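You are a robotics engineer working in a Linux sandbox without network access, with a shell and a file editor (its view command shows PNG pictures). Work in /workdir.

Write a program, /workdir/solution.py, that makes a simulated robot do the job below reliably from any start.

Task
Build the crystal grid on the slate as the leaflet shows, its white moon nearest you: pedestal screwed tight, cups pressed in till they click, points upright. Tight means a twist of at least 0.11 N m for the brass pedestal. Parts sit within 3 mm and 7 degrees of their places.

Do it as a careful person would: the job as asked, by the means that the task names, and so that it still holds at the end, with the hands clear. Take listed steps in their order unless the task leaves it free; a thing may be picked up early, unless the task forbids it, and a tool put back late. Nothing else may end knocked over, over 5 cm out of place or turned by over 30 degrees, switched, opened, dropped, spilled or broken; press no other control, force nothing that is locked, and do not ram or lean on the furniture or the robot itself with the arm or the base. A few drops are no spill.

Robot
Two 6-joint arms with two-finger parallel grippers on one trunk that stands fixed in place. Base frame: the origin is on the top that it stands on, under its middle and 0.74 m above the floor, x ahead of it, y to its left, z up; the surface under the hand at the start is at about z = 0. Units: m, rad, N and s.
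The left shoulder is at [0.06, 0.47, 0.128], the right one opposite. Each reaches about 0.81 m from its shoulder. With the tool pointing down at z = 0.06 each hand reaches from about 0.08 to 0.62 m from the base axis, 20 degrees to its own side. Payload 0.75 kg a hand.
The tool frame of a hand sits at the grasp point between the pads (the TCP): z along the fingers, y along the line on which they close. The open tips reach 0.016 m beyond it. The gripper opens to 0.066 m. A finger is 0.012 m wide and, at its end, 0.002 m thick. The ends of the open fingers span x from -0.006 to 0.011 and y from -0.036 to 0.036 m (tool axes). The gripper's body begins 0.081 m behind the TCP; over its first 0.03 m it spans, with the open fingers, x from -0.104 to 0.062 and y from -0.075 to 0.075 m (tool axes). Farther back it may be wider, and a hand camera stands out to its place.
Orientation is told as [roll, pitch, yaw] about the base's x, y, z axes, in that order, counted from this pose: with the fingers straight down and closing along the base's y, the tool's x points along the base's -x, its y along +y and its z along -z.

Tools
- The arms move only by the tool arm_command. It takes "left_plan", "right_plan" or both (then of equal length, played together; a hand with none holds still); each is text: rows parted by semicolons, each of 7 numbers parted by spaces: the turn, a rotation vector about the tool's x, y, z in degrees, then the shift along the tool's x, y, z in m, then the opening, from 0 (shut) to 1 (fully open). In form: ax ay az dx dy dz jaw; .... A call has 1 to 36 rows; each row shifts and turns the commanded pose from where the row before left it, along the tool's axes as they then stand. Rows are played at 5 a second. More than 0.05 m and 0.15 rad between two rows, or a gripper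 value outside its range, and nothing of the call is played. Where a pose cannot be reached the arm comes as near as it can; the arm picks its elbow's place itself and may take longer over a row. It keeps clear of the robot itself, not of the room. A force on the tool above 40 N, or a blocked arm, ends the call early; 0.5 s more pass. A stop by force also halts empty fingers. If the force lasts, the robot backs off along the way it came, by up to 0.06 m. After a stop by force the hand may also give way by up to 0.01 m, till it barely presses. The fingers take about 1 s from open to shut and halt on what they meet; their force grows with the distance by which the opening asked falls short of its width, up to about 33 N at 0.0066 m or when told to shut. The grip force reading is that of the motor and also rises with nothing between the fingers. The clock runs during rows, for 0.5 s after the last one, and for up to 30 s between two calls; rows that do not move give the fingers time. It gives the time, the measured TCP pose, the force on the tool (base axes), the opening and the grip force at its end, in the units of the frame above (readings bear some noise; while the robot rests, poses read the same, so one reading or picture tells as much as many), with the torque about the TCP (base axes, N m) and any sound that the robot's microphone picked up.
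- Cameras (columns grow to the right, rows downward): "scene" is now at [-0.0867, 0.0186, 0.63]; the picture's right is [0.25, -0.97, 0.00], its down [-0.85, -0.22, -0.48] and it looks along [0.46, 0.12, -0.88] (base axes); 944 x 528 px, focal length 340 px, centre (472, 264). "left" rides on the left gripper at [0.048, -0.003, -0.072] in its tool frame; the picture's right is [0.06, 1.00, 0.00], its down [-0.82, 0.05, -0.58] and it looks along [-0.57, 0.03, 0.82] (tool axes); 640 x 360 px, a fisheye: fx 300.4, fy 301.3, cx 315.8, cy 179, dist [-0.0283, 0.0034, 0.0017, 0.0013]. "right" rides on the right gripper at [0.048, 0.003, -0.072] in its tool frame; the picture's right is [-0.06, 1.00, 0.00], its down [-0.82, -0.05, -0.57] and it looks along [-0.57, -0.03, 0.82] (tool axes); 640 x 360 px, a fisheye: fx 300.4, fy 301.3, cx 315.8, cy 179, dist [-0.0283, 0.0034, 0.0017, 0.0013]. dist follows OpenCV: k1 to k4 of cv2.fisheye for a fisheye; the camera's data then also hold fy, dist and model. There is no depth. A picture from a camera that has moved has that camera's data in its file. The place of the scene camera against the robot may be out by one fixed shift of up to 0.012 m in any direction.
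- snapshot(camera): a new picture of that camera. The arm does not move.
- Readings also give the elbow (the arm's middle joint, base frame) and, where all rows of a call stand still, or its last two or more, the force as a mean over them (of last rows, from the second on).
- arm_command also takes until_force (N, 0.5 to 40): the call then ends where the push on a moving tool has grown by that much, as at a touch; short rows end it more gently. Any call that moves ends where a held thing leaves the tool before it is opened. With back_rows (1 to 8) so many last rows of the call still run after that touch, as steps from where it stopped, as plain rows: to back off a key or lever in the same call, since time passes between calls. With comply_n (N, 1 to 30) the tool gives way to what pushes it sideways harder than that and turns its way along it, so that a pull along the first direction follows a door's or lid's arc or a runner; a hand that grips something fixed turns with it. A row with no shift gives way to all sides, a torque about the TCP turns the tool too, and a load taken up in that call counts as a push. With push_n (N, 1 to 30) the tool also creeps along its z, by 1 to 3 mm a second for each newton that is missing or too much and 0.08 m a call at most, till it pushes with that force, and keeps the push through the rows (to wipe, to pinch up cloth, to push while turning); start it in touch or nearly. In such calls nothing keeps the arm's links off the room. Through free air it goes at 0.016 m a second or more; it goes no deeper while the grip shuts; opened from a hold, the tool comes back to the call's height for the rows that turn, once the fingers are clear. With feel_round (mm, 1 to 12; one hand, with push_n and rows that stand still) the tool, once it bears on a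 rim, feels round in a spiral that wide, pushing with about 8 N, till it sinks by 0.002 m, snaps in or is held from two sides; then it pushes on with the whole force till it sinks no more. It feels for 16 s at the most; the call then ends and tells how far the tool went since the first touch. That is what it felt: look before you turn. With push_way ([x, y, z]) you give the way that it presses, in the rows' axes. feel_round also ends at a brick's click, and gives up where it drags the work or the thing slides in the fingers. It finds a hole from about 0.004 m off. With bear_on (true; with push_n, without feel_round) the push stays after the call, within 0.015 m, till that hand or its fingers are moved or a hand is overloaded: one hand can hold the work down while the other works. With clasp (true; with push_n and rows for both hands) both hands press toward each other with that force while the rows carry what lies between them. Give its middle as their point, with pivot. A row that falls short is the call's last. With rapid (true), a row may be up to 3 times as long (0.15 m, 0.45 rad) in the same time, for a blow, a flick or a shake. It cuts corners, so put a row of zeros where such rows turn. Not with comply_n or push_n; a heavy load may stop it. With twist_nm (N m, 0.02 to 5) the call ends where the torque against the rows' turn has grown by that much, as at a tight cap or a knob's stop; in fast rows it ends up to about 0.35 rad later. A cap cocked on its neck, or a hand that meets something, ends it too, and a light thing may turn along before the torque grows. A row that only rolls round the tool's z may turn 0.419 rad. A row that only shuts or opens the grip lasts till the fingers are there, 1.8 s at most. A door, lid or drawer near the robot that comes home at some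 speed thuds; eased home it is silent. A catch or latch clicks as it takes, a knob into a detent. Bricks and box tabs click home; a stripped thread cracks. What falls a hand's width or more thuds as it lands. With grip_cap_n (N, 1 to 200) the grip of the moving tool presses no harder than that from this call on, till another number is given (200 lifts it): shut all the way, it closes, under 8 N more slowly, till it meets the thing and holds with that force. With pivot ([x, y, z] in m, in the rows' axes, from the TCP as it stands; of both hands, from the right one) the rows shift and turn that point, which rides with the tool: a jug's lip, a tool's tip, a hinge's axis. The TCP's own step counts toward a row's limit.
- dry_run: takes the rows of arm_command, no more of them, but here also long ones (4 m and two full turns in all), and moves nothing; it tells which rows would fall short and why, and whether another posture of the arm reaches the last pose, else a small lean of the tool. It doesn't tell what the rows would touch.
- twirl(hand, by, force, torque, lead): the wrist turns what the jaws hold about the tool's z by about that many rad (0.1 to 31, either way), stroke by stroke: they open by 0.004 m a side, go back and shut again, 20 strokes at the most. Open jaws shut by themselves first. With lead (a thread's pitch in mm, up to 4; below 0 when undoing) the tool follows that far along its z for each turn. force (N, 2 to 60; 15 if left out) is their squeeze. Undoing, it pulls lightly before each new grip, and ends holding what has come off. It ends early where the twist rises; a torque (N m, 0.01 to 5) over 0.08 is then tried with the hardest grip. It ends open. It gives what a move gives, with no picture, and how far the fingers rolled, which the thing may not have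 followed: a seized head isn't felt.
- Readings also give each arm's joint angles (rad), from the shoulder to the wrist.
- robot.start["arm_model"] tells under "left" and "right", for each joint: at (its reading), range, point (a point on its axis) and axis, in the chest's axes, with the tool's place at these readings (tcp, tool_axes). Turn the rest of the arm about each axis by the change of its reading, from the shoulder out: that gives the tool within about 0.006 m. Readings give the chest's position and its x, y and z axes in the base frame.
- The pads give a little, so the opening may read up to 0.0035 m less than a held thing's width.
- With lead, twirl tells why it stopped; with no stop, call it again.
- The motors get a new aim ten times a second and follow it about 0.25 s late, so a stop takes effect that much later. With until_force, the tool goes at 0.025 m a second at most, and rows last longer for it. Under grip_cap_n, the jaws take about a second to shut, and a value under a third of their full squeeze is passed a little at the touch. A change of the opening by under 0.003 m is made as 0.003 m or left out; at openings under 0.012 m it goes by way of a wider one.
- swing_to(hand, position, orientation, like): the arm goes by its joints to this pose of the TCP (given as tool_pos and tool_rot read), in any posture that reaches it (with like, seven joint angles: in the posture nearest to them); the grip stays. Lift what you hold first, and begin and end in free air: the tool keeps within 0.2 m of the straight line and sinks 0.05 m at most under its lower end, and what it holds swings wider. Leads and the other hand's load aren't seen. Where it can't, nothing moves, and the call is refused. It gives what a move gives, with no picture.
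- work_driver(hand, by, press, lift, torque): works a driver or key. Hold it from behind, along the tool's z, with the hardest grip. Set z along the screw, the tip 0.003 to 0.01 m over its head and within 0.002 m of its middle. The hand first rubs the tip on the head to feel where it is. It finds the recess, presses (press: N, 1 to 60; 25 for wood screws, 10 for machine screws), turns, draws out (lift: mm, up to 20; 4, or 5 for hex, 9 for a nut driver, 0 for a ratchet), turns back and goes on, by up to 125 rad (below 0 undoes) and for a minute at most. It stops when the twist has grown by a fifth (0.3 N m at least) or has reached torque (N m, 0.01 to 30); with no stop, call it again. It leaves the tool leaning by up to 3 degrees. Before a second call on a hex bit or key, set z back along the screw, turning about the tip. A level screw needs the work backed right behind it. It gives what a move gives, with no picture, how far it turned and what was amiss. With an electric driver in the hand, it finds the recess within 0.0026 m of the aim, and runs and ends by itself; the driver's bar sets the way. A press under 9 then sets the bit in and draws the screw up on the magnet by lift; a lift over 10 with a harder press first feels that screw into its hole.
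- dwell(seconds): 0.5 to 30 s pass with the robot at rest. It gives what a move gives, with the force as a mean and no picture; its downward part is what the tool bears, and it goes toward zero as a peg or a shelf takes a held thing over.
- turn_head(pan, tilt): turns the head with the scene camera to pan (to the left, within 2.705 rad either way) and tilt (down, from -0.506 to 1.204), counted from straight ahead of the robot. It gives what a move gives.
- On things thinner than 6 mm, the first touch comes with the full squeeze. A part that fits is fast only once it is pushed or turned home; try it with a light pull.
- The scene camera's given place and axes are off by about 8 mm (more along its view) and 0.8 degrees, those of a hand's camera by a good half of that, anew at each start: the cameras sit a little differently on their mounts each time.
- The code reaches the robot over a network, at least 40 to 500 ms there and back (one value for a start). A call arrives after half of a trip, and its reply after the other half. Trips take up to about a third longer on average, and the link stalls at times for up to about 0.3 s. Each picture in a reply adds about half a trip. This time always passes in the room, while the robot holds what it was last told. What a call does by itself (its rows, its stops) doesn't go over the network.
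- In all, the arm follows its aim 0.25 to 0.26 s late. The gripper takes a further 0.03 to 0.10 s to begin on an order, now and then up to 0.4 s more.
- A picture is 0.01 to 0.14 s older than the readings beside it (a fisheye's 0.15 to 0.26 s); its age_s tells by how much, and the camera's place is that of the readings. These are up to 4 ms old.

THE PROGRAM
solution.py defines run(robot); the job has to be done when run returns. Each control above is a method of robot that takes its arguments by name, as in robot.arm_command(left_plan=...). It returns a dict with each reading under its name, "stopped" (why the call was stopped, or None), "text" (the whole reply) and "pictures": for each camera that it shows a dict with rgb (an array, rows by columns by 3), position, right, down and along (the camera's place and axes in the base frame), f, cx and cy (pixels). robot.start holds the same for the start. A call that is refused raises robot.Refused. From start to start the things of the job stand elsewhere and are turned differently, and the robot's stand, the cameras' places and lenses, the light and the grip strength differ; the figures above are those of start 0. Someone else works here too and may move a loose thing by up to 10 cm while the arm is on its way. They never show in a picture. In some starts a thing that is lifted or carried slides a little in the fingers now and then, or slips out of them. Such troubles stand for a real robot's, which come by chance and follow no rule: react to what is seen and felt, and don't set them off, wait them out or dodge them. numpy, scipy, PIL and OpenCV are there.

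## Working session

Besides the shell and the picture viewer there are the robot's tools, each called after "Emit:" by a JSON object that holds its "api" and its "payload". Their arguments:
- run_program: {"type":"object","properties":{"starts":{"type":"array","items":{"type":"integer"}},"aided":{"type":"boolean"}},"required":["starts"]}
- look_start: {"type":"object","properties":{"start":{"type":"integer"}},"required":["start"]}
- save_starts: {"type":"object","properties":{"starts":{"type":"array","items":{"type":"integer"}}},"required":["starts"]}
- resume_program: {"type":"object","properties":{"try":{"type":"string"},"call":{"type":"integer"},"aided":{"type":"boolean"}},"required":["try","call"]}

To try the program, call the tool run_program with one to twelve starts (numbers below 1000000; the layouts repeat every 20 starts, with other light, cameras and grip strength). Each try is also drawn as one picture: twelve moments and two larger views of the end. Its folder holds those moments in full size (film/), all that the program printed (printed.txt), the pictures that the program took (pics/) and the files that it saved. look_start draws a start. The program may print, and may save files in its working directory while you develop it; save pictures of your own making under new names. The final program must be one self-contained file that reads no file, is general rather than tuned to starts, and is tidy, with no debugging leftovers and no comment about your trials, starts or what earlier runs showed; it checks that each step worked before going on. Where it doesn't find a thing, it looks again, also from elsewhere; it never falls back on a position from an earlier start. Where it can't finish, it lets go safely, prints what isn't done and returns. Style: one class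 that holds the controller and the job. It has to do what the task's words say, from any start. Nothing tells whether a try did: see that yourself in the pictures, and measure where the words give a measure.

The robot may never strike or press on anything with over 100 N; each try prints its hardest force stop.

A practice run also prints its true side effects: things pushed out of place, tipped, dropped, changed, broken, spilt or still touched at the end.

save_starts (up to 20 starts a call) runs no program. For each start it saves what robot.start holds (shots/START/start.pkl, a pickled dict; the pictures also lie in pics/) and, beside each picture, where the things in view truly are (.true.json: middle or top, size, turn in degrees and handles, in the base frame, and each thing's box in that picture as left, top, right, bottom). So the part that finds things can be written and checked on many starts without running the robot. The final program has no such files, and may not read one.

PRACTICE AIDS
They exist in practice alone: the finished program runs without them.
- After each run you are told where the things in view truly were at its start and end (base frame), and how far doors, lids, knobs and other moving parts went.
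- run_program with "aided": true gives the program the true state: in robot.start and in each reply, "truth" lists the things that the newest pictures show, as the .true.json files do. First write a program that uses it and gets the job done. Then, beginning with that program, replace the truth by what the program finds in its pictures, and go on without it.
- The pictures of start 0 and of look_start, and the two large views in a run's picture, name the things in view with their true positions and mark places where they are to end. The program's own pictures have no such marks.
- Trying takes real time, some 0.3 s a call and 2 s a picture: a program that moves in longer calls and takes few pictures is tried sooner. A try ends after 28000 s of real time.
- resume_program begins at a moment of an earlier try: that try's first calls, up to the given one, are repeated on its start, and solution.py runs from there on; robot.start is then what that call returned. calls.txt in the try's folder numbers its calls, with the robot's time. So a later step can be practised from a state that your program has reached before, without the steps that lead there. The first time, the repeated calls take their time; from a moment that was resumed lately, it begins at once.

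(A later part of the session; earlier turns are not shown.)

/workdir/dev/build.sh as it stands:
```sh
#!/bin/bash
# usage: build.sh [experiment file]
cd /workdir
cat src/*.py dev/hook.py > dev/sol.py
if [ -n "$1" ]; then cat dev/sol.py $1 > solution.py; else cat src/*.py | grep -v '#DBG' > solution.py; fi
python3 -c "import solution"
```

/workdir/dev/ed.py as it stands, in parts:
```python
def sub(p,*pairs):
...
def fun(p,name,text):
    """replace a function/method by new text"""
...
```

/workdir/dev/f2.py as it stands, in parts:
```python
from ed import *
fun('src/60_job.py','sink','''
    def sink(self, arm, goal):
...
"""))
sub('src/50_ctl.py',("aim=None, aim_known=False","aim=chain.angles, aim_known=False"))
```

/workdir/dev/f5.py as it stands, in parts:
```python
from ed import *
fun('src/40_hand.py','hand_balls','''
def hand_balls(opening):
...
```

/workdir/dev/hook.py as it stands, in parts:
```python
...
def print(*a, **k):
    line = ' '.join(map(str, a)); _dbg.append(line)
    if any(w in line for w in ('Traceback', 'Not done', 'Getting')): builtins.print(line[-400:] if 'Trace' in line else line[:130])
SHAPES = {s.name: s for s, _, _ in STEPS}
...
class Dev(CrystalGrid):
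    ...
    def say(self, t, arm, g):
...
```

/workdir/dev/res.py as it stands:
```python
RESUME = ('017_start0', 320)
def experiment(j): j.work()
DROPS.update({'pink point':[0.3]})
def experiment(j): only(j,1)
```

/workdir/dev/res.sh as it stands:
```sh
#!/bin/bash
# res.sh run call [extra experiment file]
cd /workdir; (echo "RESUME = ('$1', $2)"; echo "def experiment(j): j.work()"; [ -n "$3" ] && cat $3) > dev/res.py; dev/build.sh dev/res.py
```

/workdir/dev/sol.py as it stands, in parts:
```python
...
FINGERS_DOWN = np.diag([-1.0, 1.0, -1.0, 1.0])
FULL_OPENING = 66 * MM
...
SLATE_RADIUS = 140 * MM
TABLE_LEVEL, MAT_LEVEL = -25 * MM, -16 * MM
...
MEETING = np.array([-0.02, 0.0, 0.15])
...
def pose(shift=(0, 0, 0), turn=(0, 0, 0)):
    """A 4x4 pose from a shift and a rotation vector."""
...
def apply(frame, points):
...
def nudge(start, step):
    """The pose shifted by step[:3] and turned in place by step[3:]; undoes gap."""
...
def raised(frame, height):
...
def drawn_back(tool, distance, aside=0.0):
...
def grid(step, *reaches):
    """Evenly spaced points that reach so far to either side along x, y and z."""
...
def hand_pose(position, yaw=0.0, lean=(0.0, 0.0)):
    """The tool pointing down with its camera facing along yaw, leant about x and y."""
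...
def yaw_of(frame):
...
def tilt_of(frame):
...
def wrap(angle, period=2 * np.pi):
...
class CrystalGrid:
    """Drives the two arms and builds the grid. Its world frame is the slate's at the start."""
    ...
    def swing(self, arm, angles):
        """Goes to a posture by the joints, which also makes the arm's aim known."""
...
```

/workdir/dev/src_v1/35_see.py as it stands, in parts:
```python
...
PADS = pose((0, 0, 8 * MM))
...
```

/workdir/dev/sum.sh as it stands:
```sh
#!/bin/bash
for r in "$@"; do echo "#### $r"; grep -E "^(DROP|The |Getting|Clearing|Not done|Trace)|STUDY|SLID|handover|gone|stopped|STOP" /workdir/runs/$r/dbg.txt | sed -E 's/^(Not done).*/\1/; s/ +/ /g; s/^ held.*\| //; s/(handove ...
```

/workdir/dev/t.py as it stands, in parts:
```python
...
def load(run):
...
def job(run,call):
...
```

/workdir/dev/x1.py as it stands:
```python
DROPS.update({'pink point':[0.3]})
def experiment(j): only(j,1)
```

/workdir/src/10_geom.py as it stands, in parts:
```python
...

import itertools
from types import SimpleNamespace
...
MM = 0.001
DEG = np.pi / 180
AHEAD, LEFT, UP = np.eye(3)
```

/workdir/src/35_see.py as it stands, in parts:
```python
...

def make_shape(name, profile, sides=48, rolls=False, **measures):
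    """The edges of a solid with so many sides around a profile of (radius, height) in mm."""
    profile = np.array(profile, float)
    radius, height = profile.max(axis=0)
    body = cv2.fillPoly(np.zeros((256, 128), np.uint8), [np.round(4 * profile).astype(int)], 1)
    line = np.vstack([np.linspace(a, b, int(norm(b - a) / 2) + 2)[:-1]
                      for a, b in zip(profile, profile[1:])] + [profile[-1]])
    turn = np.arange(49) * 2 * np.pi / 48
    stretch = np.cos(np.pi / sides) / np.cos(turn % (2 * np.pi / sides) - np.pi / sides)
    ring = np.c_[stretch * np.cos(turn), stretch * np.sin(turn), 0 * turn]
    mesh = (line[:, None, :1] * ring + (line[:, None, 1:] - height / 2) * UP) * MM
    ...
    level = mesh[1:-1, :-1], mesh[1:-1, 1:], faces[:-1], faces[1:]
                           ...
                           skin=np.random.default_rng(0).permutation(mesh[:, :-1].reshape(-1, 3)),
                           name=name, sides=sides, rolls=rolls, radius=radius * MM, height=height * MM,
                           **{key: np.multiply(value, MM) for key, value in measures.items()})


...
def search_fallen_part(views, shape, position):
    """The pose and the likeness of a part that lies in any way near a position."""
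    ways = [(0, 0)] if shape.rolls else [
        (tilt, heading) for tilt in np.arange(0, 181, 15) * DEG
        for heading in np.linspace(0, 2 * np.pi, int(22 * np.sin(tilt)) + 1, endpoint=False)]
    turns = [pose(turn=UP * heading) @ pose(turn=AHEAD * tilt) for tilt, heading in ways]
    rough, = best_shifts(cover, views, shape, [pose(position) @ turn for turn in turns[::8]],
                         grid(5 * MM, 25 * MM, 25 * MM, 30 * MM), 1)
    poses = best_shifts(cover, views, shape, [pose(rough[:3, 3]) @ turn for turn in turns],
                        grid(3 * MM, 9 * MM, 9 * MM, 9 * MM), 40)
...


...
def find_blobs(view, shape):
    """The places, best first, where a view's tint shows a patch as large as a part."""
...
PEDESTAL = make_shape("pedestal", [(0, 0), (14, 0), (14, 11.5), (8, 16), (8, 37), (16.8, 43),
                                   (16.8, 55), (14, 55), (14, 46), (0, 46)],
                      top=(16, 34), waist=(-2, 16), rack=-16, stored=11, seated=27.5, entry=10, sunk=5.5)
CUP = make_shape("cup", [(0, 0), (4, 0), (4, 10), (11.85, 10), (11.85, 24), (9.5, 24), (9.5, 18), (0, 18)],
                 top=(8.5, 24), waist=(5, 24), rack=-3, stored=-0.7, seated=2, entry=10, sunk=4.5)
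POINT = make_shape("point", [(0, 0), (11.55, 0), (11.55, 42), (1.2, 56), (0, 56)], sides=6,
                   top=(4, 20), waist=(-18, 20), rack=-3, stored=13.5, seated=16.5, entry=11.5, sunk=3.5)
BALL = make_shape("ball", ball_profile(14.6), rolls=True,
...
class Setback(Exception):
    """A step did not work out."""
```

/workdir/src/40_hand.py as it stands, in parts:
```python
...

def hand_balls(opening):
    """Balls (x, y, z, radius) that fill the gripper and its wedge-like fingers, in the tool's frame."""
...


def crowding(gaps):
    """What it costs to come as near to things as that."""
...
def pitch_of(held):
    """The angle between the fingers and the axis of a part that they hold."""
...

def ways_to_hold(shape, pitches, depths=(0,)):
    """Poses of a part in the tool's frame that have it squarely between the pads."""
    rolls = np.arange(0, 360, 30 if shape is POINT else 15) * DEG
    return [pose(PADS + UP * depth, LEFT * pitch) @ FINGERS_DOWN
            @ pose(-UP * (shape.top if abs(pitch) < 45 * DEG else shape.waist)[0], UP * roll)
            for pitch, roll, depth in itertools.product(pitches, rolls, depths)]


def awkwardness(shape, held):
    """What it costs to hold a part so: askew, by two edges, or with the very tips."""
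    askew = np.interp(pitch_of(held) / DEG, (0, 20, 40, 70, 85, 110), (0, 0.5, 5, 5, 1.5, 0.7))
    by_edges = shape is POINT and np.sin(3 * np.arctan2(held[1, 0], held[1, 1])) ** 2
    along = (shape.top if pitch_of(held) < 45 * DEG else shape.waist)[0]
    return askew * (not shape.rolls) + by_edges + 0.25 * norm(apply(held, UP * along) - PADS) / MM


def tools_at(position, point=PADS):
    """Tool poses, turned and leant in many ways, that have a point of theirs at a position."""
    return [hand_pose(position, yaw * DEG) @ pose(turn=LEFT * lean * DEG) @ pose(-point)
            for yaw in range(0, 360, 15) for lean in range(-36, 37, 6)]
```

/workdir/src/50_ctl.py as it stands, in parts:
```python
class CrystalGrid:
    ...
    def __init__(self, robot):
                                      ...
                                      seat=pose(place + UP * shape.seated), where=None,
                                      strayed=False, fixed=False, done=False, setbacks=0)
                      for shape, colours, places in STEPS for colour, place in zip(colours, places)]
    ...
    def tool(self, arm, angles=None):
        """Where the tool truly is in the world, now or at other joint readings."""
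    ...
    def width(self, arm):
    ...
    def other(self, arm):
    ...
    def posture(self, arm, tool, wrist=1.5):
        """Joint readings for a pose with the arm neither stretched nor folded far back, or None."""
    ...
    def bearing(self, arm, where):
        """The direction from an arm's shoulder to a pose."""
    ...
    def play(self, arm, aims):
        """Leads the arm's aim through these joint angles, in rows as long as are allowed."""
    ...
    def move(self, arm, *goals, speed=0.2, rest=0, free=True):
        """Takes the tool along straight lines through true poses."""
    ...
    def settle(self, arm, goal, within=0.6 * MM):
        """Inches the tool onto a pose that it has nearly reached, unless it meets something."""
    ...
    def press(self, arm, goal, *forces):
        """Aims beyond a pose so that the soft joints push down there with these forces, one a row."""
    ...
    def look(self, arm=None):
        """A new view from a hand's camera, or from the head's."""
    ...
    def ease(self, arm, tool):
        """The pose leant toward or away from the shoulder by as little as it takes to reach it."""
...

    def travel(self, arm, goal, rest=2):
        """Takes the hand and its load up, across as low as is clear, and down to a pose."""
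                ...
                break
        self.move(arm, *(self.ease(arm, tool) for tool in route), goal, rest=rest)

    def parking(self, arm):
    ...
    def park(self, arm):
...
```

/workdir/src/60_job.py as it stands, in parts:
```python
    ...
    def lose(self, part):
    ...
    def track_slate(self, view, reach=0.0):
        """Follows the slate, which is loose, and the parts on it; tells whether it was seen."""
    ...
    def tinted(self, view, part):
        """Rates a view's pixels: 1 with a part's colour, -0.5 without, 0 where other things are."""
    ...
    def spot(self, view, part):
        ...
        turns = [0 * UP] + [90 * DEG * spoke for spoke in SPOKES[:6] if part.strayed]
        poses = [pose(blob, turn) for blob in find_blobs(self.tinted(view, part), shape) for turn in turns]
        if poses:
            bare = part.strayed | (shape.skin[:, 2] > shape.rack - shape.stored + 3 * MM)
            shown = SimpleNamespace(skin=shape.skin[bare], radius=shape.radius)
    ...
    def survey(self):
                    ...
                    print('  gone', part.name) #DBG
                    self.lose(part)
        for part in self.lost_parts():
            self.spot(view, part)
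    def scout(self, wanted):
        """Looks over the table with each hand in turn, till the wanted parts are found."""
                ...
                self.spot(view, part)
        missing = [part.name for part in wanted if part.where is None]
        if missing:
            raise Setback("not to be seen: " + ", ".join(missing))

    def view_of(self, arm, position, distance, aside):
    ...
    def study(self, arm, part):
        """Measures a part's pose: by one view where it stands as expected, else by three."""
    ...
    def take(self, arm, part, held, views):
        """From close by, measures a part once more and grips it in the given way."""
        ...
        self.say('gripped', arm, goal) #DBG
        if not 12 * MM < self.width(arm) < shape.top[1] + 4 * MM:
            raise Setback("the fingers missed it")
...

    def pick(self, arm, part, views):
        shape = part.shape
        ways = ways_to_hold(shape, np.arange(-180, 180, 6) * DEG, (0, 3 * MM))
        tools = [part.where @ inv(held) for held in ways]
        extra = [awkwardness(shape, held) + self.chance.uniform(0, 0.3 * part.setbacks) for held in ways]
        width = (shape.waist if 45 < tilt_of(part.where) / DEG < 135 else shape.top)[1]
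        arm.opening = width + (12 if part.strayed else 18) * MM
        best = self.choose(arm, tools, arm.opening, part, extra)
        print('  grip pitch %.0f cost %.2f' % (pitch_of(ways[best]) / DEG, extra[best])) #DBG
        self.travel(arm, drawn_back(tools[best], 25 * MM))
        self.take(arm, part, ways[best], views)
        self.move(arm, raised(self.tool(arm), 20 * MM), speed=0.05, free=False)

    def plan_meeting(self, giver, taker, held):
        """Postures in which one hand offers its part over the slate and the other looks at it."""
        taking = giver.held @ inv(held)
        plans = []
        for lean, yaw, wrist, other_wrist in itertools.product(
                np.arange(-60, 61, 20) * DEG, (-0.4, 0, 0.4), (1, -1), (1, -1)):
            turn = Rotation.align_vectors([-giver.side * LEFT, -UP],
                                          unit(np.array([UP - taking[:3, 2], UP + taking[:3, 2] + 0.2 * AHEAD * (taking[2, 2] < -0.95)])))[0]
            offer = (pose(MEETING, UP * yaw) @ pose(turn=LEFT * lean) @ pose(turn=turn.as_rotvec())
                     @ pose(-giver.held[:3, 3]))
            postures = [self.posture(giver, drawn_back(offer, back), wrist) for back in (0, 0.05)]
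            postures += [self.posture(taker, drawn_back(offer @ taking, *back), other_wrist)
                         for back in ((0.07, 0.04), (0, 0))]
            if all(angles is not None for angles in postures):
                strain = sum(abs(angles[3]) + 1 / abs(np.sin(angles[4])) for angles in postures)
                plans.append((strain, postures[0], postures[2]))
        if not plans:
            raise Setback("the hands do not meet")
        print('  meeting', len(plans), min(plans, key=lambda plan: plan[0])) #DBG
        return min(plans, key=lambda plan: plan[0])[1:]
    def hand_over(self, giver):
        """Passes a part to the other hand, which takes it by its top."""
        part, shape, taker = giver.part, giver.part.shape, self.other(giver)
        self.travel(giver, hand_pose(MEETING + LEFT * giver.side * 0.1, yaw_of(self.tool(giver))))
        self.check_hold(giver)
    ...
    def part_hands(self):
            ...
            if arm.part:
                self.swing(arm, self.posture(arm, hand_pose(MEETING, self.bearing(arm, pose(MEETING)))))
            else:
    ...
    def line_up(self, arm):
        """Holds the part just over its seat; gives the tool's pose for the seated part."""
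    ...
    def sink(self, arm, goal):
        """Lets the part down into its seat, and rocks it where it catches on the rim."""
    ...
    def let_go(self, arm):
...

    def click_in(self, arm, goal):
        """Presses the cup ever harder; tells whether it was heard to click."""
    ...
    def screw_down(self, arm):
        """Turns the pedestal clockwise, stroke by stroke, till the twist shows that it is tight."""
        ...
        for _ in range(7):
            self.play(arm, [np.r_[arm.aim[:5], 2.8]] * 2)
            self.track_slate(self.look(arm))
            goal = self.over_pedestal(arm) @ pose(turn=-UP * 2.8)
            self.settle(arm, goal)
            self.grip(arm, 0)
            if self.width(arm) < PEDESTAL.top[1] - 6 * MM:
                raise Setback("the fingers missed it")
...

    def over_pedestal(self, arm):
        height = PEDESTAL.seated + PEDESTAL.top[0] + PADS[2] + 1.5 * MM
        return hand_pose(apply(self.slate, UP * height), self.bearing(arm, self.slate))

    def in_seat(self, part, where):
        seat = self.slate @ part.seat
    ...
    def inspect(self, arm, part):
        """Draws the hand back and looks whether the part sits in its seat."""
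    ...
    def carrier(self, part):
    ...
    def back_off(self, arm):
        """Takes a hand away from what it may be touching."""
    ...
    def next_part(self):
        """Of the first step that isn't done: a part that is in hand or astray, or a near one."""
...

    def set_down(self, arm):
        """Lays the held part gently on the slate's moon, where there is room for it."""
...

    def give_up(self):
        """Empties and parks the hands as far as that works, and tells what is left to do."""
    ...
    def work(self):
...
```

View /workdir/dev/m1.jpg

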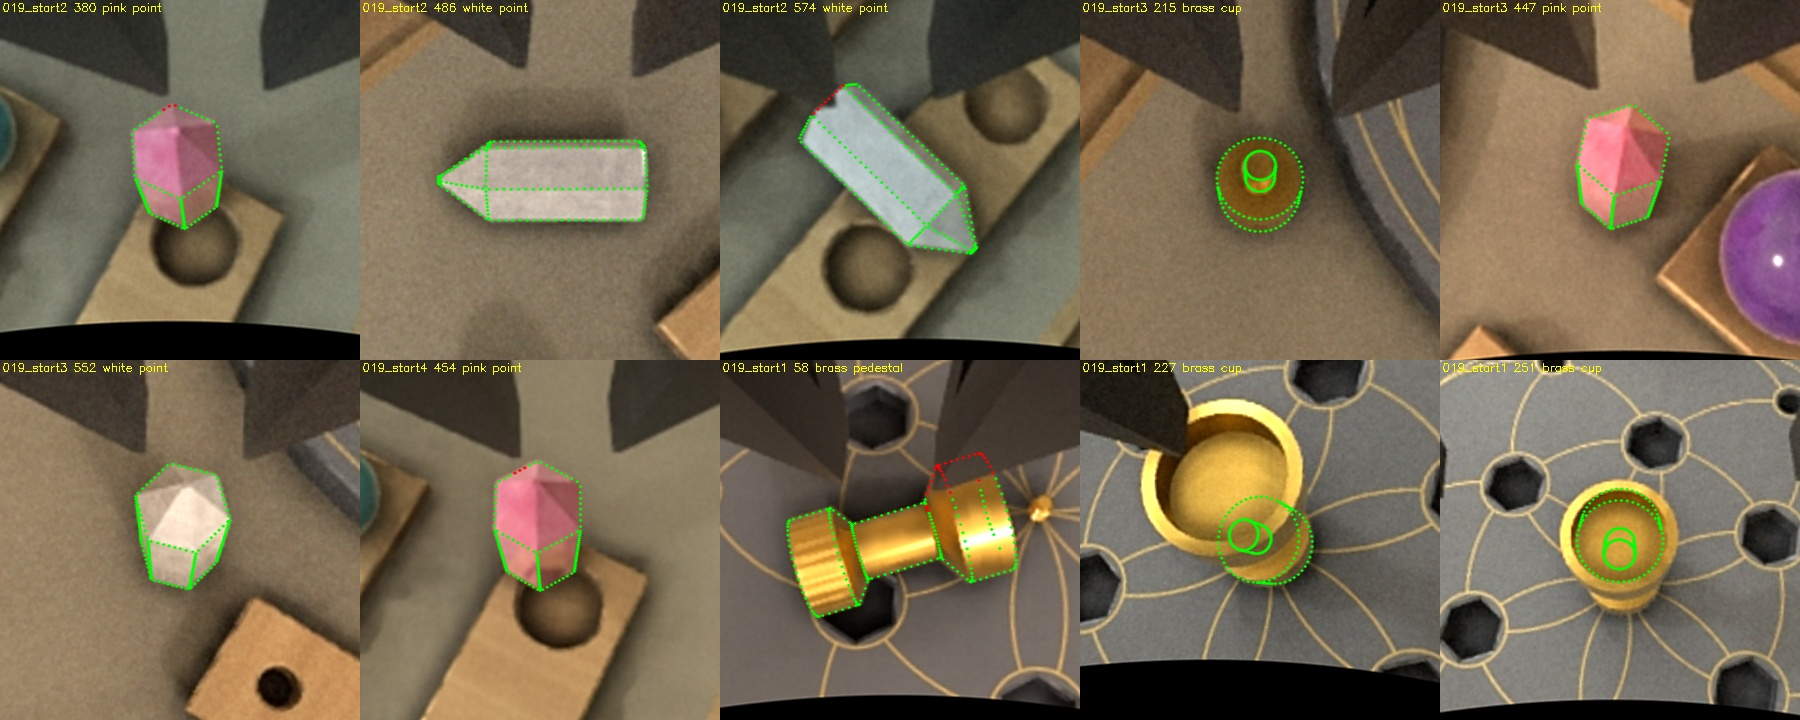

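```bash
cd /workdir && dev/sum.sh 019_start1 | tail -n +51 | grep -vE "cup: the fingers missed|STUDY brass cup \[ ?-?[0-9]\.[0-9]? +-?[0-9]\.|ball: it is not seen in its" | cut -c1-100 | head -120; grep -B3 -A2 "force on\|blocked" runs/019_start1/dbg.txt | cut -c1-250 | head -30
```

```text
The brass cup: it has moved.
The brass cup: it has moved.
The brass cup: it has moved.
Not done
DROP brass cup 0.21 497
The brass cup: it slipped out of the left hand.
The brass cup: it is not where it was seen.
Not done
DROP brass cup 0.85 641
The brass cup: it slipped out of the right hand.
The brass cup: it is not where it was seen.
The brass cup: it has moved.
The brass cup: it has moved.
The brass cup: it has moved.
The brass cup: it has moved.
The brass cup: it has moved.
Not done
DROP pink point 0.21 822
The pink point: it slipped out of the right hand.
 STUDY pink point [ 83.3 -291.5 -5.8] tilt 91 0.67 0.96
 handover cost 0.00 pitch 90 0
[ 0.3 -0. 0.4 -0.4 16.6 0.2] 0.56 w 19.1 SLID
DROP white point 0.01 884
The white point: it slipped out of the left hand.
 STUDY white point [ 74.1 343.2 -6.1] tilt 89 0.67 0.96
[ -0.6 -0.7 -1.4 -30.1 2.4 0.7] 0.43 w 20.5 SLID
 handover cost 0.00 pitch 92 0
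DROP pink point 0.56 941
The pink point: it slipped out of the right hand.
 STUDY pink point [ -9.2 -154.1 -6.3] tilt 89 0.77 0.96
The pink point: the right hand does not get there.
 STUDY pink point [ -9.1 -154. -6.6] tilt 89 0.77 0.94
The pink point: the right hand does not get there.
 STUDY pink point [ -9.1 -154.2 -5.9] tilt 91 0.78 0.93
The pink point: the right hand does not get there.
 STUDY pink point [ -9. -154.2 -6.3] tilt 89 0.78 0.92
The pink point: the right hand does not get there.
 STUDY pink point [ -9.2 -154. -6.8] tilt 90 0.79 0.95
The pink point: the right hand does not get there.
 STUDY pink point [ -9.1 -154. -6.5] tilt 89 0.79 0.94
The pink point: the right hand does not get there.
 STUDY pink point [ -9.3 -153.7 -7.2] tilt 89 0.77 0.89
The pink point: the right hand does not get there.
 STUDY pink point [ -9.1 -154.1 -6.3] tilt 89 0.78 0.91
The pink point: the right hand does not get there.
 STUDY pink point [ -9.1 -154. -6.3] tilt 91 0.77 0.93
The pink point: the right hand does not get there.
Not done
DROP pink point 0.19 1045
The pink point: it slipped out of the left hand.
 STUDY pink point [ -9.1 -154. -6.4] tilt 88 0.77 0.90
The pink point: the right hand does not get there.
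 STUDY pink point [ -9. -154. -6.6] tilt 90 0.77 0.93
The pink point: the right hand does not get there.
 STUDY pink point [ -9.1 -153.9 -6.5] tilt 88 0.79 0.95
The pink point: the right hand does not get there.
 STUDY pink point [ -9.1 -154.1 -6.3] tilt 89 0.78 0.91
The pink point: the right hand does not get there.
 STUDY pink point [ -9. -153.9 -6.6] tilt 89 0.78 0.93
The pink point: the right hand does not get there.
 STUDY pink point [ -9.1 -154.1 -6.9] tilt 89 0.78 0.95
The pink point: the right hand does not get there.
 STUDY pink point [ -9.1 -153.8 -7. ] tilt 89 0.78 0.90
The pink point: the right hand does not get there.
 STUDY pink point [ -9.2 -154. -6.4] tilt 89 0.78 0.90
The pink point: the right hand does not get there.
 STUDY pink point [ -9.1 -153.9 -6.6] tilt 89 0.78 0.93
The pink point: the right hand does not get there.
Not done
DROP white point 0.48 1148
The white point: it slipped out of the left hand.
 STUDY white point [-84.3 158.6 -5.9] tilt 89 0.79 0.94
 handover cost 0.00 pitch 96 0
DROP white point 0.24 1203
The white point: it slipped out of the right hand.
 STUDY white point [ -3.1 -279.3 3.2] tilt 92 0.68 0.83
 handover cost 0.00 pitch 96 0
DROP orange ball 0.21 1261
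The orange ball: it slipped out of the left hand.
 STUDY orange ball [-41.3 265.5 4.7] tilt 1 0.84 0.95
 STUDY orange ball [ 0.3 108.3 13.8] tilt 1 0.84 0.87
 STUDY orange ball [ 0.2 108.4 14.2] tilt 1 0.86 0.95
 STUDY orange ball [ 0.3 107.8 13.9] tilt 1 0.89 0.97
 STUDY orange ball [ 0.2 108.4 12.8] tilt 1 0.86 0.87
 STUDY orange ball [ 0.2 107.7 13.4] tilt 0 0.91 0.97
 STUDY orange ball [ 0.1 107.6 13.5] tilt 2 0.90 0.97
 STUDY orange ball [ 0.4 108. 13.2] tilt 1 0.85 0.88
 STUDY orange ball [ 0.2 107.6 14.1] tilt 1 0.90 0.96
Not done
 STUDY yellow ball [93.6 54.2 14.7] tilt 1 0.90 0.95
 gone yellow ball
 STUDY yellow ball [ 97. 104.7 -5.6] tilt 1 0.51 0.80
The yellow ball: the right hand does not get there.
 STUDY yellow ball [88.9 92.5 14.6] tilt 2 0.77 0.76
 STUDY yellow ball [93.6 54.2 14.7] tilt 2 0.90 0.98
 gone yellow ball
 STUDY yellow ball [ 38.7 108.7 -25.7] tilt 1 0.28 0.65
The yellow ball: it is not where it was seen.
 STUDY yellow ball [41.7 87.3 15.5] tilt 2 0.89 0.85
 STUDY yellow ball [93.6 54.1 14.6] tilt 1 0.91 0.95
DROP blue ball 0.12 1670
The blue ball: it slipped out of the left hand.
 STUDY blue ball [ 26.1 265.2 4.1] tilt 1 0.90 0.95
DROP green ball 0.03 1710
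The green ball: it slipped out of the left hand.
 STUDY green ball [-110.1 265.4 3.8] tilt 0 0.84 0.96
DROP red ball 0.82 1747
The red ball: it slipped out of the right hand.
 STUDY red ball [-5.4 35.6 16.2] tilt 1 0.81 0.87
 [1763] arm_command ['stops so far: 1, the hardest at 44 N', 'stopped in row 1 (left hand): the forc
The red ball: stopped in row 1 (left hand): the force on the tool passed its limit at 44 N (the read
 STUDY red ball [-5.4 36. 14.3] tilt 1 0.61 0.48
 [1777] arm_command ['stops so far: 2, the hardest at 45 N', 'stopped in row 6 (right hand): the for
The red ball: stopped in row 6 (right hand): the force on the tool passed its limit at 45 N (the rea
 STUDY red ball [-5.2 35.5 15.9] tilt 1 0.79 0.82
The red ball: the fingers missed it.
 gone red ball
 STUDY red ball [-27.6 16.5 15. ] tilt 1 0.76 0.89
 STUDY red ball [-93.8 54. 12.9] tilt 2 0.82 0.86
 STUDY red ball [-93.5 53.8 13.3] tilt 1 0.84 0.96
  grip pitch 0 cost 0.02
  near [-0.  -0.1 -0.2  0.3 -0.1  0. ] 0.82
1762  3588s at grasp [-11.8 -19.2  38.1  -5.6  -0.6  -1.4] F [-7.3, 4.5, 30.4] -0.28 w 43.6 0.3
  [1763] arm_command ['stops so far: 1, the hardest at 44 N', 'stopped in row 1 (left hand): the force on the tool passed its limit at 44 N (the readings are from after the stop); the commanded pose is now the measured one']
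The red ball: stopped in row 1 (left hand): the force on the tool passed its limit at 44 N (the readings are from after the stop); the commanded pose is now the measured one.
== red ball 1763
  [1764] arm_command ['stops so far: 1, the hardest at 44 N']
--
  grip pitch 0 cost 0.04
  [1775] arm_command ['stops so far: 1, the hardest at 44 N']
  near [ 0.2 -0.5  1.4 -0.5  0.1  0.1] 0.80
  [1777] arm_command ['stops so far: 2, the hardest at 45 N', 'stopped in row 6 (right hand): the force on the tool passed its limit at 45 N (the readings are from after the stop); the commanded pose is now the measured one']
The red ball: stopped in row 6 (right hand): the force on the tool passed its limit at 45 N (the readings are from after the stop); the commanded pose is now the measured one.
== red ball 1777
  [1778] arm_command ['stops so far: 2, the hardest at 45 N']
```

```bash
cd /workdir/dev && cat > f6.py <<'E'
from ed import *
sub('src/35_see.py',('''    ways = [(0, 0)] if shape.rolls else [
        (tilt, heading) for tilt in np.arange(0, 181, 15) * DEG
        for heading in np.linspace(0, 2 * np.pi, int(22 * np.sin(tilt)) + 1, endpoint=False)]
    turns = [pose(turn=UP * heading) @ pose(turn=AHEAD * tilt) for tilt, heading in ways]
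''','''    turns = [pose(turn=UP * heading) @ pose(turn=AHEAD * tilt)
             for tilt in np.arange(0, shape.topples + 1, 15) * DEG
             for heading in np.linspace(0, 2 * np.pi, int(22 * np.sin(tilt)) + 1, endpoint=False)]
'''),
('sides=48, rolls=False, **measures','sides=48, rolls=False, topples=0, **measures'),
('rolls=rolls, radius','rolls=rolls, topples=topples, radius'),
('(14, 46), (0, 46)],','(14, 46), (0, 46)], topples=180,'),
('(9.5, 18), (0, 18)],','(9.5, 18), (0, 18)], topples=180,'),
('sides=6,\n','sides=6, topples=135,\n'))
fun('src/40_hand.py','ways_to_hold','''
def ways_to_hold(shape, pitches, depths=(0,)):
    """Poses of a part in the tool's frame that have its sides squarely between the pads."""
    rolls = np.arange(0, 360, 30 if shape is POINT else 15) * DEG
    return [pose(PADS + UP * depth, LEFT * pitch) @ FINGERS_DOWN
            @ pose(-UP * (shape.top if abs(pitch) < 45 * DEG else shape.waist)[0], UP * roll)
            for pitch, roll, depth in itertools.product(pitches, rolls, depths)]


def ways_to_pinch():
    """Poses of a part in the tool's frame that have its two ends between the pads."""
    return [pose(PADS, AHEAD * side * 90 * DEG) @ pose(turn=UP * roll * DEG)
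            for side in (-1, 1) for roll in range(0, 360, 10)]


def by_its_ends(shape, held):
    return not shape.rolls and abs(held[1, 2]) > 0.8


def grasp_of(shape, held):
    """Where along its axis the pads should have a part that they hold so, and its width there."""
    if by_its_ends(shape, held):
        return 0, shape.height
    return shape.top if pitch_of(held) < 45 * DEG else shape.waist
''')
fun('src/40_hand.py','awkwardness','''
def awkwardness(shape, held):
    """What it costs to hold a part so: by its ends, askew, by two edges, or with the very tips."""
    if by_its_ends(shape, held):
        return 6
    askew = np.interp(pitch_of(held) / DEG, (0, 20, 40, 70, 85, 110), (0, 0.5, 5, 5, 1.5, 0.7))
    by_edges = shape is POINT and np.sin(3 * np.arctan2(held[1, 0], held[1, 1])) ** 2
    off_the_pads = norm(apply(held, UP * grasp_of(shape, held)[0]) - PADS)
    return askew * (not shape.rolls) + by_edges + 0.25 * off_the_pads / MM
''')
fun('src/50_ctl.py','choose','''
    def choose(self, arm, tools, openings, without=None, extra=0):
        """Which of some tool poses is the handiest that is within reach and clear of things."""
        leans = np.array([tilt_of(tool @ FINGERS_DOWN) for tool in tools])
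        twists = np.abs([wrap(yaw_of(tool) - self.bearing(arm, tool)) for tool in tools])
        costs = np.where(leans < 46 * DEG, 3 * leans + 0.3 * twists + extra, np.inf)
        openings, surroundings = np.broadcast_to(openings, len(tools)), self.surroundings(without)
        best, least = None, 15
        for index in np.argsort(costs):
            if costs[index] > least:
                break
            way_in = [drawn_back(tools[index], distance) for distance in (0, 10 * MM, 25 * MM)]
            gaps = self.gaps(hand_balls(openings[index]), way_in, surroundings)
            cost = costs[index] + crowding(gaps.min(axis=0))
            if cost < least and all(self.posture(arm, tool) is not None for tool in way_in[::2]):
                best, least = index, cost
        if best is None:
            raise Setback(f"the {arm.name} hand does not get there")
        print('  choose %.2f of %.2f lean %.0f yaw %.0f' % (costs[best], least, tilt_of(tools[best] @ FINGERS_DOWN) / DEG, wrap(yaw_of(tools[best]) - self.bearing(arm, tools[best])) / DEG)) #DBG
        return best
''')
sub('src/40_hand.py',('def hand_balls','@functools.lru_cache\ndef hand_balls'))
sub('src/10_geom.py',('import itertools','import functools\nimport itertools'))
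sub('src/50_ctl.py',("""        self.move(arm, *(self.ease(arm, tool) for tool in route), goal, rest=rest)
""","""        speed = 0.1 if arm.part and arm.part.shape.rolls else 0.2
        self.move(arm, *(self.ease(arm, tool) for tool in route), goal, speed=speed, rest=2)
"""),("def travel(self, arm, goal, rest=2)","def travel(self, arm, goal)"),
("strayed=False, fixed=False, done=False, setbacks=0)","not_at=[], strayed=False, fixed=False, done=False, setbacks=0)"))
fun('src/60_job.py','pick','''
    def pick(self, arm, part, views):
        """Lifts a part in the best way that the things around it allow."""
        shape = part.shape
        ways = ways_to_hold(shape, np.arange(-180, 180, 6) * DEG, (0, 3 * MM)) + ways_to_pinch()
        tools = [part.where @ inv(held) for held in ways]
        openings = [min(grasp_of(shape, held)[1] + (12 if part.strayed else 18) * MM, FULL_OPENING)
                    for held in ways]
        costs = [awkwardness(shape, held) + self.chance.uniform(0, 0.3 * part.setbacks) for held in ways]
        best = self.choose(arm, tools, openings, part, costs)
        print('  grip pitch %.0f cost %.2f' % (pitch_of(ways[best]) / DEG, costs[best]), 'ENDS' * bool(by_its_ends(shape, ways[best]))) #DBG
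        arm.opening = openings[best]
        self.travel(arm, drawn_back(tools[best], 25 * MM))
        self.take(arm, part, ways[best], views)
        self.move(arm, raised(self.tool(arm), 20 * MM), speed=0.05, free=False)

    def set_down(self, arm):
        """Lays the held part gently on the mat, where there is the most room around it."""
        part = arm.part
        places = grid(10 * MM, 0.1, 0.11, 0) + (0, 0.22 * arm.side, MAT_LEVEL)
        place = places[self.surroundings()[0].query(places)[0].argmax()]
        lying = self.tool(arm) @ arm.held
        lying[:3, 3] = 0
        lying = pose(place - UP * apply(lying, part.shape.skin)[:, 2].min()) @ lying
        tools = [nudge(lying, np.r_[0, 0, 0, UP * spin * DEG]) @ inv(arm.held) for spin in range(0, 360, 15)]
        goal = tools[self.choose(arm, tools, self.width(arm) + 15 * MM)]
        self.travel(arm, raised(goal, 20 * MM))
        self.move(arm, goal, speed=0.02, free=False)
        part.where, part.strayed = goal @ arm.held, True
        self.let_go(arm)
        self.back_off(arm)
''')
s=open('/workdir/src/60_job.py').read()
i=s.rindex('    def set_down'); k=s.index('    def give_up'); open('/workdir/src/60_job.py','w').write(s[:i]+s[k:])
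sub('src/60_job.py',
("self.width(arm) < shape.top[1] + 4 * MM","self.width(arm) < grasp_of(shape, held)[1] + 6 * MM"),
("""        poses = [pose(blob, turn) for blob in find_blobs(self.tinted(view, part), shape) for turn in turns]
""","""        poses = [pose(blob, turn) for blob in find_blobs(self.tinted(view, part), shape)
                 if all(norm(blob[:2] - place) > 20 * MM for place in part.not_at) for turn in turns]
"""),
("""        missing = [part.name for part in wanted if part.where is None]
        if missing:
            raise Setback("not to be seen: " + ", ".join(missing))
""","""        missing = [part for part in wanted if part.where is None]
        for part in missing:
            part.not_at.clear()
        if missing:
            raise Setback("not to be seen: " + ", ".join(part.name for part in missing))
"""),
("""            self.lose(part)
            raise Setback("it is not where""","""            part.not_at.append(part.where[:2, 3])
            self.lose(part)
            raise Setback("it is not where"""),
("hand_pose(MEETING + LEFT * giver.side * 0.1, yaw_of(self.tool(giver)))","self.waiting(giver)"),
("self.posture(arm, hand_pose(MEETING, self.bearing(arm, pose(MEETING))))","self.posture(arm, self.waiting(arm))"),
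("""    def plan_meeting(""","""    def waiting(self, arm):
        \"\"\"The tool's pose before and after a meeting of the hands.\"\"\"
        return hand_pose(MEETING + (0, 0.12 * arm.side, 0.05), self.bearing(arm, pose(MEETING)))

    def plan_meeting("""),
("                plans.append((strain, postures[0], postures[2]))","                strain += self.chance.uniform(0, 2 * giver.part.setbacks)\n                plans.append((strain, postures[0], postures[2]))"),
("""            self.play(arm, [np.r_[arm.aim[:5], 2.8]] * 2)
            self.track_slate(self.look(arm))
            goal = self.over_pedestal(arm) @ pose(turn=-UP * 2.8)
            self.settle(arm, goal)
""","""            self.play(arm, [np.r_[arm.aim[:5], 2.8]] * 2)
            self.track_slate(self.look(arm))
            goal = self.around_pedestal(arm)
            self.move(arm, goal, speed=0.05)
            self.settle(arm, goal)
"""),
("""    def over_pedestal(self, arm):""","""    def around_pedestal(self, arm):"""),
("self.bearing(arm, self.slate))\n\n    def in_seat","yaw_of(self.tool(arm)))\n\n    def in_seat"),
)
fun('src/60_job.py','install','''
    def fetch(self, part):
        """Finds a part and, unless it is in its seat already, lifts it; gives the arm at work."""
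        self.scout([part])
        arm = self.arms["left" if part.where[1, 3] > 0 else "right"]
        if part.setbacks % 3 == 2 and abs(part.where[1, 3]) < SLATE_RADIUS:
            arm = self.other(arm)
        self.park(self.other(arm))
        views = self.study(arm, part)
        if not self.in_seat(part, part.where) or (part.shape.fastens and not part.fixed):
            part.fixed = False
            self.pick(arm, part, views)
            if by_its_ends(part.shape, arm.held):
                self.set_down(arm)
                raise Setback("it had to be moved to where the fingers get round it")
        return arm

    def place(self, arm):
        """Puts the held part into its seat and lets go of it."""
        part, goal = arm.part, self.line_up(arm)
        clicks = self.clicks
        self.sink(arm, goal)
        for force in (12, 18, 24, 30):
            if part.shape is CUP and self.clicks == clicks:
                self.press(arm, raised(goal, MM), force - 3, force)
                self.say('press %d' % force, arm, goal) #DBG
        part.where = self.slate @ part.seat
        self.let_go(arm)
        if part.shape is CUP and self.clicks == clicks:
            raise Setback("it did not click")
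        part.fixed = part.shape.fastens

    def install(self, part):
        """Brings a part from wherever it is now into its seat, and fastens it there."""
        arm = self.carrier(part) or self.fetch(part)
        if arm.part and not part.shape.rolls and (pitch_of(arm.held) > 32 * DEG or part.setbacks % 4 == 3):
            self.hand_over(arm)
            arm = self.other(arm)
        if arm.part:
            self.place(arm)
        elif part.shape is PEDESTAL:
            arm.opening = PEDESTAL.top[1] + 13 * MM
            self.travel(arm, raised(self.around_pedestal(arm), 35 * MM))
        if part.shape is PEDESTAL:
            self.screw_down(arm)
        self.inspect(arm, part)
''')
fun('src/60_job.py','click_in','')
fun('src/60_job.py','in_seat','''
    def in_seat(self, part, where, slack=3 * MM):
        miss = where[:3, 3] - (self.slate @ part.seat)[:3, 3]
        return norm(miss) < slack and (part.shape.rolls or tilt_of(where) < 7 * DEG)
''')
sub('src/60_job.py',("""        if not self.in_seat(part, part.where) or (part.shape.fastens and not part.fixed):
""","""        seated = self.in_seat(part, part.where, (6 if part.shape is PEDESTAL else 2.5) * MM)
        if not seated or (part.shape.fastens and not part.fixed):
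"""))
sub('src/35_see.py',('rolls=False, topples=0,','rolls=False, fastens=False, topples=0,'),('rolls=rolls, topples','rolls=rolls, fastens=fastens, topples'),
('(0, 46)], topples','(0, 46)], fastens=True, topples'),('(0, 18)], topples','(0, 18)], fastens=True, topples'))
E
python3 f6.py && cd .. && dev/build.sh dev/full.py && cd dev && cat > f7.py <<'E'
from t import *
import time
for run in sys.argv[1:]:
    L,V=load(run)
    for i,v in enumerate(V):
        if getattr(v,'what','')=='study' and 'point' in v.part and v.call<960:
            j=job(run,v.call); p=j.next_part(); vs=[j.tinted(w,p) for w in V[i-2:i+1]]; t=time.time()
            w,s=search_fallen_part(vs,p.shape,v.rough[:3,3]); t1=time.time()-t
            print(run,v.call,p.name,w[:3,3]/MM,'tilt %.0f %.2f'%(tilt_of(w)/DEG,s),'was %.0f'%(tilt_of(v.where)/DEG),'%.1fs'%t1)
            p.where=w; j.travel=lambda *a:1/0; t=time.time()
            try: j.pick(j.arms[v.name],p,vs)
            except (ZeroDivisionError,Setback) as e: print('   ',e,'%.1fs'%(time.time()-t))
E
python3 f7.py 019_start1 019_start2 019_start3 019_start4
```

```text
019_start1 834 pink point [  83.3 -291.5   -5.8] tilt 91 0.67 was 91 16.0s
  choose 2.81 of 3.01 lean 5 yaw 60
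  grip pitch 96 cost 2.26 
    division by zero 0.2s
019_start1 896 white point [ 74.1 343.2  -6.1] tilt 89 0.67 was 89 16.7s
  choose 6.51 of 6.90 lean 1 yaw 58
  grip pitch 90 cost 6.17 ENDS
    division by zero 0.5s
019_start1 953 pink point [  -9.2 -154.1   -6.3] tilt 89 0.77 was 89 17.2s
  choose 6.56 of 6.98 lean 1 yaw 19
  grip pitch 90 cost 6.43 ENDS
    division by zero 1.1s
019_start2 380 pink point [  41.6 -329.1   21.6] tilt 0 0.58 was 180 17.3s
  choose 0.15 of 0.15 lean 0 yaw -2
  grip pitch 0 cost 0.14 
    division by zero 0.2s
019_start2 486 white point [ 88.  209.9  -6.5] tilt 89 0.71 was 89 18.0s
  choose 2.95 of 3.35 lean 2 yaw -80
  grip pitch 90 cost 2.45 
    division by zero 0.3s
019_start2 574 white point [ -11.3 -331.4    3.6] tilt 90 0.69 was 90 15.8s
  choose 2.72 of 3.08 lean 6 yaw 40
  grip pitch 96 cost 2.20 
    division by zero 0.2s
019_start3 447 pink point [  91.5 -179.8   12.2] tilt 0 0.58 was 180 12.2s
  choose 0.24 of 0.24 lean 0 yaw -20
  grip pitch 0 cost 0.12 
    division by zero 0.1s
019_start3 552 white point [ 63.3 175.2  12.2] tilt 0 0.63 was 180 12.4s
  choose 0.30 of 0.30 lean 0 yaw 11
  grip pitch 0 cost 0.23 
    division by zero 0.1s
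019_start3 685 white point [-67.5 142.2  -6.1] tilt 90 0.68 was 90 12.9s
  choose 3.53 of 4.63 lean 1 yaw -62
  grip pitch 90 cost 3.17 
    division by zero 0.6s
019_start4 454 pink point [  41.5 -327.9   22.1] tilt 0 0.59 was 180 13.1s
  choose 0.25 of 0.25 lean 0 yaw -10
  grip pitch 0 cost 0.19 
    division by zero 0.1s
```

```bash
cd /workdir && grep -A6 "DROP brass cup 0.54" runs/019_start3/dbg.txt | cut -c1-100; echo "def experiment(j): only(j,1)" > dev/x1.py; sed -i "s/('Traceback', 'Not done', 'Getting')/('Traceback', 'Not done', 'Getting')/; s/line\[:130\]/line[:50]/" dev/hook.py; cat >> dev/x1.py <<'E'
_inst = CrystalGrid.install
def install(s, p):
    if p.setbacks > 3: raise KeyboardInterrupt
    _inst(s, p)
Dev.install = install
E
dev/res.sh 019_start3 209 dev/x1.py
```

```text
DROP brass cup 0.54 203
The brass cup: it slipped out of the left hand.
== brass cup 205
  slate [ 0.2 -0.7 -0.1  0.2 -0.   0. ] 1234
  spot brass cup [ 96.  130.   -0.7] 56 0.55
== brass cup 209
  choose 0.01 of 0.01 lean 0 yaw 2
```

Emit:
{"api": "resume_program", "payload": {"try": "019_start3", "call": 209, "aided": true}}

```text
start 3: the program ran to its end; ended at 317 s after 42 calls; force stops 0; side effects: grid cup2 is still touched; picture: runs/020_start3/film.png
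truly, at the start (base frame, m): amethyst ball middle [0.323, -0.23, 0.036], turned 90.0 degrees; red stone ball middle [0.176, -0.265, 0.03], turned 90.0 degrees; milky quartz point middle [0.118, 0.34, 0.039], turned 98.0 degrees; orange stone ball middle [0.176, 0.265, 0.03], turned 90.0 degrees; pink calcite point middle [0.183, 0.34, 0.039], turned 115.0 degrees; yellow stone ball middle [0.108, -0.265, 0.03], turned 90.0 degrees; milky quartz point middle [0.248, 0.34, 0.039], turned 132.0 degrees; green stone ball middle [0.108, 0.265, 0.03], turned 90.0 degrees; pink calcite point middle [0.118, -0.34, 0.039], turned 149.0 degrees; teal stone ball middle [0.244, -0.265, 0.03], turned 90.0 degrees; milky quartz point middle [0.183, -0.34, 0.039], turned 166.0 degrees; blue stone ball middle [0.244, 0.265, 0.03], turned 90.0 degrees; pink calcite point middle [0.248, -0.34, 0.039], turned -177.0 degrees; brass pedestal middle [0.323, 0.23, 0.037], turned 90.0 degrees; brass cup middle [0.118, 0.195, 0.025], turned 90.0 degrees; brass cup middle [0.178, 0.195, 0.025], turned 90.0 degrees
truly, at the end (base frame, m): amethyst ball middle [0.323, -0.23, 0.036], turned 90.0 degrees; red stone ball middle [0.176, -0.265, 0.03], turned 90.0 degrees; milky quartz point middle [0.118, 0.34, 0.039], turned 98.0 degrees; orange stone ball middle [0.176, 0.265, 0.03], turned 90.0 degrees; pink calcite point middle [0.183, 0.34, 0.039], turned 115.0 degrees; yellow stone ball middle [0.108, -0.265, 0.03], turned 90.0 degrees; milky quartz point middle [0.248, 0.34, 0.039], turned 132.0 degrees; green stone ball middle [0.108, 0.265, 0.03], turned 90.0 degrees; pink calcite point middle [0.118, -0.34, 0.039], turned 149.0 degrees; teal stone ball middle [0.244, -0.265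, 0.03], turned 90.0 degrees; milky quartz point middle [0.183, -0.34, 0.039], turned 166.0 degrees; blue stone ball middle [0.244, 0.265, 0.03], turned 90.0 degrees; pink calcite point middle [0.248, -0.34, 0.039], turned -177.0 degrees; brass pedestal middle [0.218, -0.001, 0.053], turned 45.0 degrees; brass cup middle [0.118, 0.195, 0.025], turned 90.0 degrees; brass cup middle [0.178, 0.195, 0.025], turned 90.0 degrees
ine 1499, in experiment
    def experiment(j): only(j,1)
                       ~~~~^^^^^
  File "solution.py", line 1496, in only
    j.work()
    ~~~~~~^^
  File "solution.py", line 1399, in work
    self.install(part)
    ~~~~~~~~~~~~^^^^^^
  File "solution.py", line 1502, in install
    if p.setbacks > 3: raise KeyboardInterrupt
                       ^^^^^^^^^^^^^^^^^^^^^^^
KeyboardInterrupt
```

```bash
cd /workdir && grep -v "^  File\|^    " runs/020_start3/dbg.txt | cut -c1-200 | head -50; tail -n +218 runs/020_start3/calls.txt | head -16
```

```text
== brass cup 209
  choose 0.01 of 0.01 lean 0 yaw 2
  choose 0.00 of 0.00 lean 0 yaw 0
  choose 0.03 of 0.03 lean 0 yaw -7
  STUDY brass cup [102.4 129.6  -4.2] tilt 178 0.61 0.87
  choose 1.79 of 2.23 lean 2 yaw -37
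  grip pitch 180 cost 1.50 
  near [-0.  -0.2  0.1  1.7 -0.7 -0. ] 0.61
 222   282s at grasp [ 0.6  0.3 -0.2  0.1 -0.1 -0. ] F [0.2, 1.5, -0.1] -0.05 w 36.0 0.1
 223   283s gripped [ 0.6  0.1 -0.   0.  -0.1 -0. ] F [-0.8, 2.4, -0.2] -0.06 w 22.4 33.6
  held [-1.4  0.  -6. ] -> [-0.2 -0.1 -0.3 -0.1  1.6  0. ] 0.47 | [-0.3 -0.1 -0.2 -0.1  1.6  0. ] 0.47 w 22.4 
  handover cost 0.00 pitch 178 0 [0. 0. 1.]
  meeting 63 (np.float64(7.067958732740691), array([ 1.1,  0.2,  2.3, -0.5, -1. ,  0.1]), array([ 1. , -0.1,  2.6, -0.7, -1. ,  1.4]))
The brass cup: swing_to was refused: it found no way there; nothing moved.
== brass cup 231
== brass cup 232
  held [-1.2 -0.1 -5.6] -> [-0.   0.   0.1 -0.1  0.5  0. ] 0.48 | [-0.   0.   0.1 -0.1  0.5  0. ] 0.48 w 22.4 
  handover cost 0.00 pitch 178 0 [0. 0. 1.]
  meeting 63 (np.float64(7.068043860848855), array([ 1.1,  0.2,  2.3, -0.5, -1. , -0.3]), array([ 1.1, -0.1,  2.6, -0.7, -1.1,  1. ]))
The brass cup: swing_to was refused: it found no way there; nothing moved.
== brass cup 239
== brass cup 240
  held [-1.1 -0.  -5.7] -> [ 0.   0.  -0.1 -0.   0.2  0. ] 0.46 | [-2.5 -0.2  3.5 -0.1 -6.9 -0. ] 0.47 w 22.4 
  handover cost 0.00 pitch 178 0 [0. 0. 1.]
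  meeting 65 (np.float64(7.80645851339921), array([ 0.9,  0.3,  2.1, -1.1, -1.3,  0.4]), array([ 1.6, -0.1,  2.6,  0.4, -1. ,  0.7]))
The brass cup: swing_to was refused: it found no way there; nothing moved.
== brass cup 247
== brass cup 248
Traceback (most recent call last):
KeyboardInterrupt

218 279.1 s arm_command
219 279.9 s arm_command
220 280.6 s arm_command
221 281.4 s arm_command
222 282.2 s arm_command
223 283.2 s arm_command
224 284.4 s arm_command
225 287.7 s arm_command
226 287.8 s snapshot
227 289.4 s arm_command
228 291.4 s arm_command
229 293.0 s arm_command
230 294.0 s swing_to
231 294.8 s swing_to
232 296.3 s arm_command
233 298.1 s arm_command
```

```bash
cd /workdir && cat > dev/x3.py <<'E'
def experiment(j):
    a = j.arms['left']; q0 = a.angles.copy(); np.set_printoptions(precision=2)
    print(q0)
    for q in ([1.1,0.2,2.3,-0.5,-1.,0.1],[1.1,0.2,2.3,-0.5,-1.,2.5],[1.1,0.2,2.3,0,-1.,1.5],[1.1,0.2,2.3,0,-0.6,0],[1.1,0.1,2.0,0,-0.3,0],[1.1,0.1,1.7,0,0.3,0],[1.1,-0.1,2.3,-0.5,-1.,0.1],[0.6,0.2,2.3,-0.5,-1.,0.1]):
        q = np.array(q)
        try: j.swing(a, q); print('ok', q, a.angles, j.tool(a)[:3,3]); j.swing(a, q0)
        except Setback as e: print('no', q, j.tool(a,q)[:3,3], e)
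    for q in ([1.1,0.0,1.9,0,0.4,0],[1.1,0.0,2.1,0,-0.4,0],[1.1,0.2,2.3,0,-0.8,0],[1.1,0.2,2.3,-0.5,-1.,0.1],[1.1,0.2,2.3,-0.5,-1.,2.5]):
        try: j.play(a, [np.array(q)]); print('play', q, a.angles)
        except Setback as e: print('no', q, a.angles, e)
    try: j.swing(a, q0); print('back', a.angles)
    except Setback as e: print('no', e)
E
dev/res.sh 020_start3 227 dev/x3.py; sed -i "s/line\[-400:\]/line[-150:]/" dev/hook.py
```

```text
(no output)
```

Emit:
{"api": "resume_program", "payload": {"try": "020_start3", "call": 227}}

```text
start 3: the program ran to its end; ended at 308 s after 16 calls; force stops 0; side effects: grid cup2 is still touched; picture: runs/021_start3/film.png
truly, at the start (base frame, m): amethyst ball middle [0.323, -0.23, 0.036], turned 90.0 degrees; red stone ball middle [0.176, -0.265, 0.03], turned 90.0 degrees; milky quartz point middle [0.118, 0.34, 0.039], turned 98.0 degrees; orange stone ball middle [0.176, 0.265, 0.03], turned 90.0 degrees; pink calcite point middle [0.183, 0.34, 0.039], turned 115.0 degrees; yellow stone ball middle [0.108, -0.265, 0.03], turned 90.0 degrees; milky quartz point middle [0.248, 0.34, 0.039], turned 132.0 degrees; green stone ball middle [0.108, 0.265, 0.03], turned 90.0 degrees; pink calcite point middle [0.118, -0.34, 0.039], turned 149.0 degrees; teal stone ball middle [0.244, -0.265, 0.03], turned 90.0 degrees; milky quartz point middle [0.183, -0.34, 0.039], turned 166.0 degrees; blue stone ball middle [0.244, 0.265, 0.03], turned 90.0 degrees; pink calcite point middle [0.248, -0.34, 0.039], turned -177.0 degrees; brass pedestal middle [0.323, 0.23, 0.037], turned 90.0 degrees; brass cup middle [0.118, 0.195, 0.025], turned 90.0 degrees; brass cup middle [0.178, 0.195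, 0.025], turned 90.0 degrees
truly, at the end (base frame, m): amethyst ball middle [0.323, -0.23, 0.036], turned 90.0 degrees; red stone ball middle [0.176, -0.265, 0.03], turned 90.0 degrees; milky quartz point middle [0.118, 0.34, 0.039], turned 98.0 degrees; orange stone ball middle [0.176, 0.265, 0.03], turned 90.0 degrees; pink calcite point middle [0.183, 0.34, 0.039], turned 115.0 degrees; yellow stone ball middle [0.108, -0.265, 0.03], turned 90.0 degrees; milky quartz point middle [0.248, 0.34, 0.039], turned 132.0 degrees; green stone ball middle [0.108, 0.265, 0.03], turned 90.0 degrees; pink calcite point middle [0.118, -0.34, 0.039], turned 149.0 degrees; teal stone ball middle [0.244, -0.265, 0.03], turned 90.0 degrees; milky quartz point middle [0.183, -0.34, 0.039], turned 166.0 degrees; blue stone ball middle [0.244, 0.265, 0.03], turned 90.0 degrees; pink calcite point middle [0.248, -0.34, 0.039], turned -177.0 degrees; brass pedestal middle [0.218, -0.001, 0.053], turned 45.0 degrees; brass cup middle [0.118, 0.195, 0.025], turned 90.0 degrees; brass cup middle [0.178, 0.195, 0.025], turned 90.0 degrees
```

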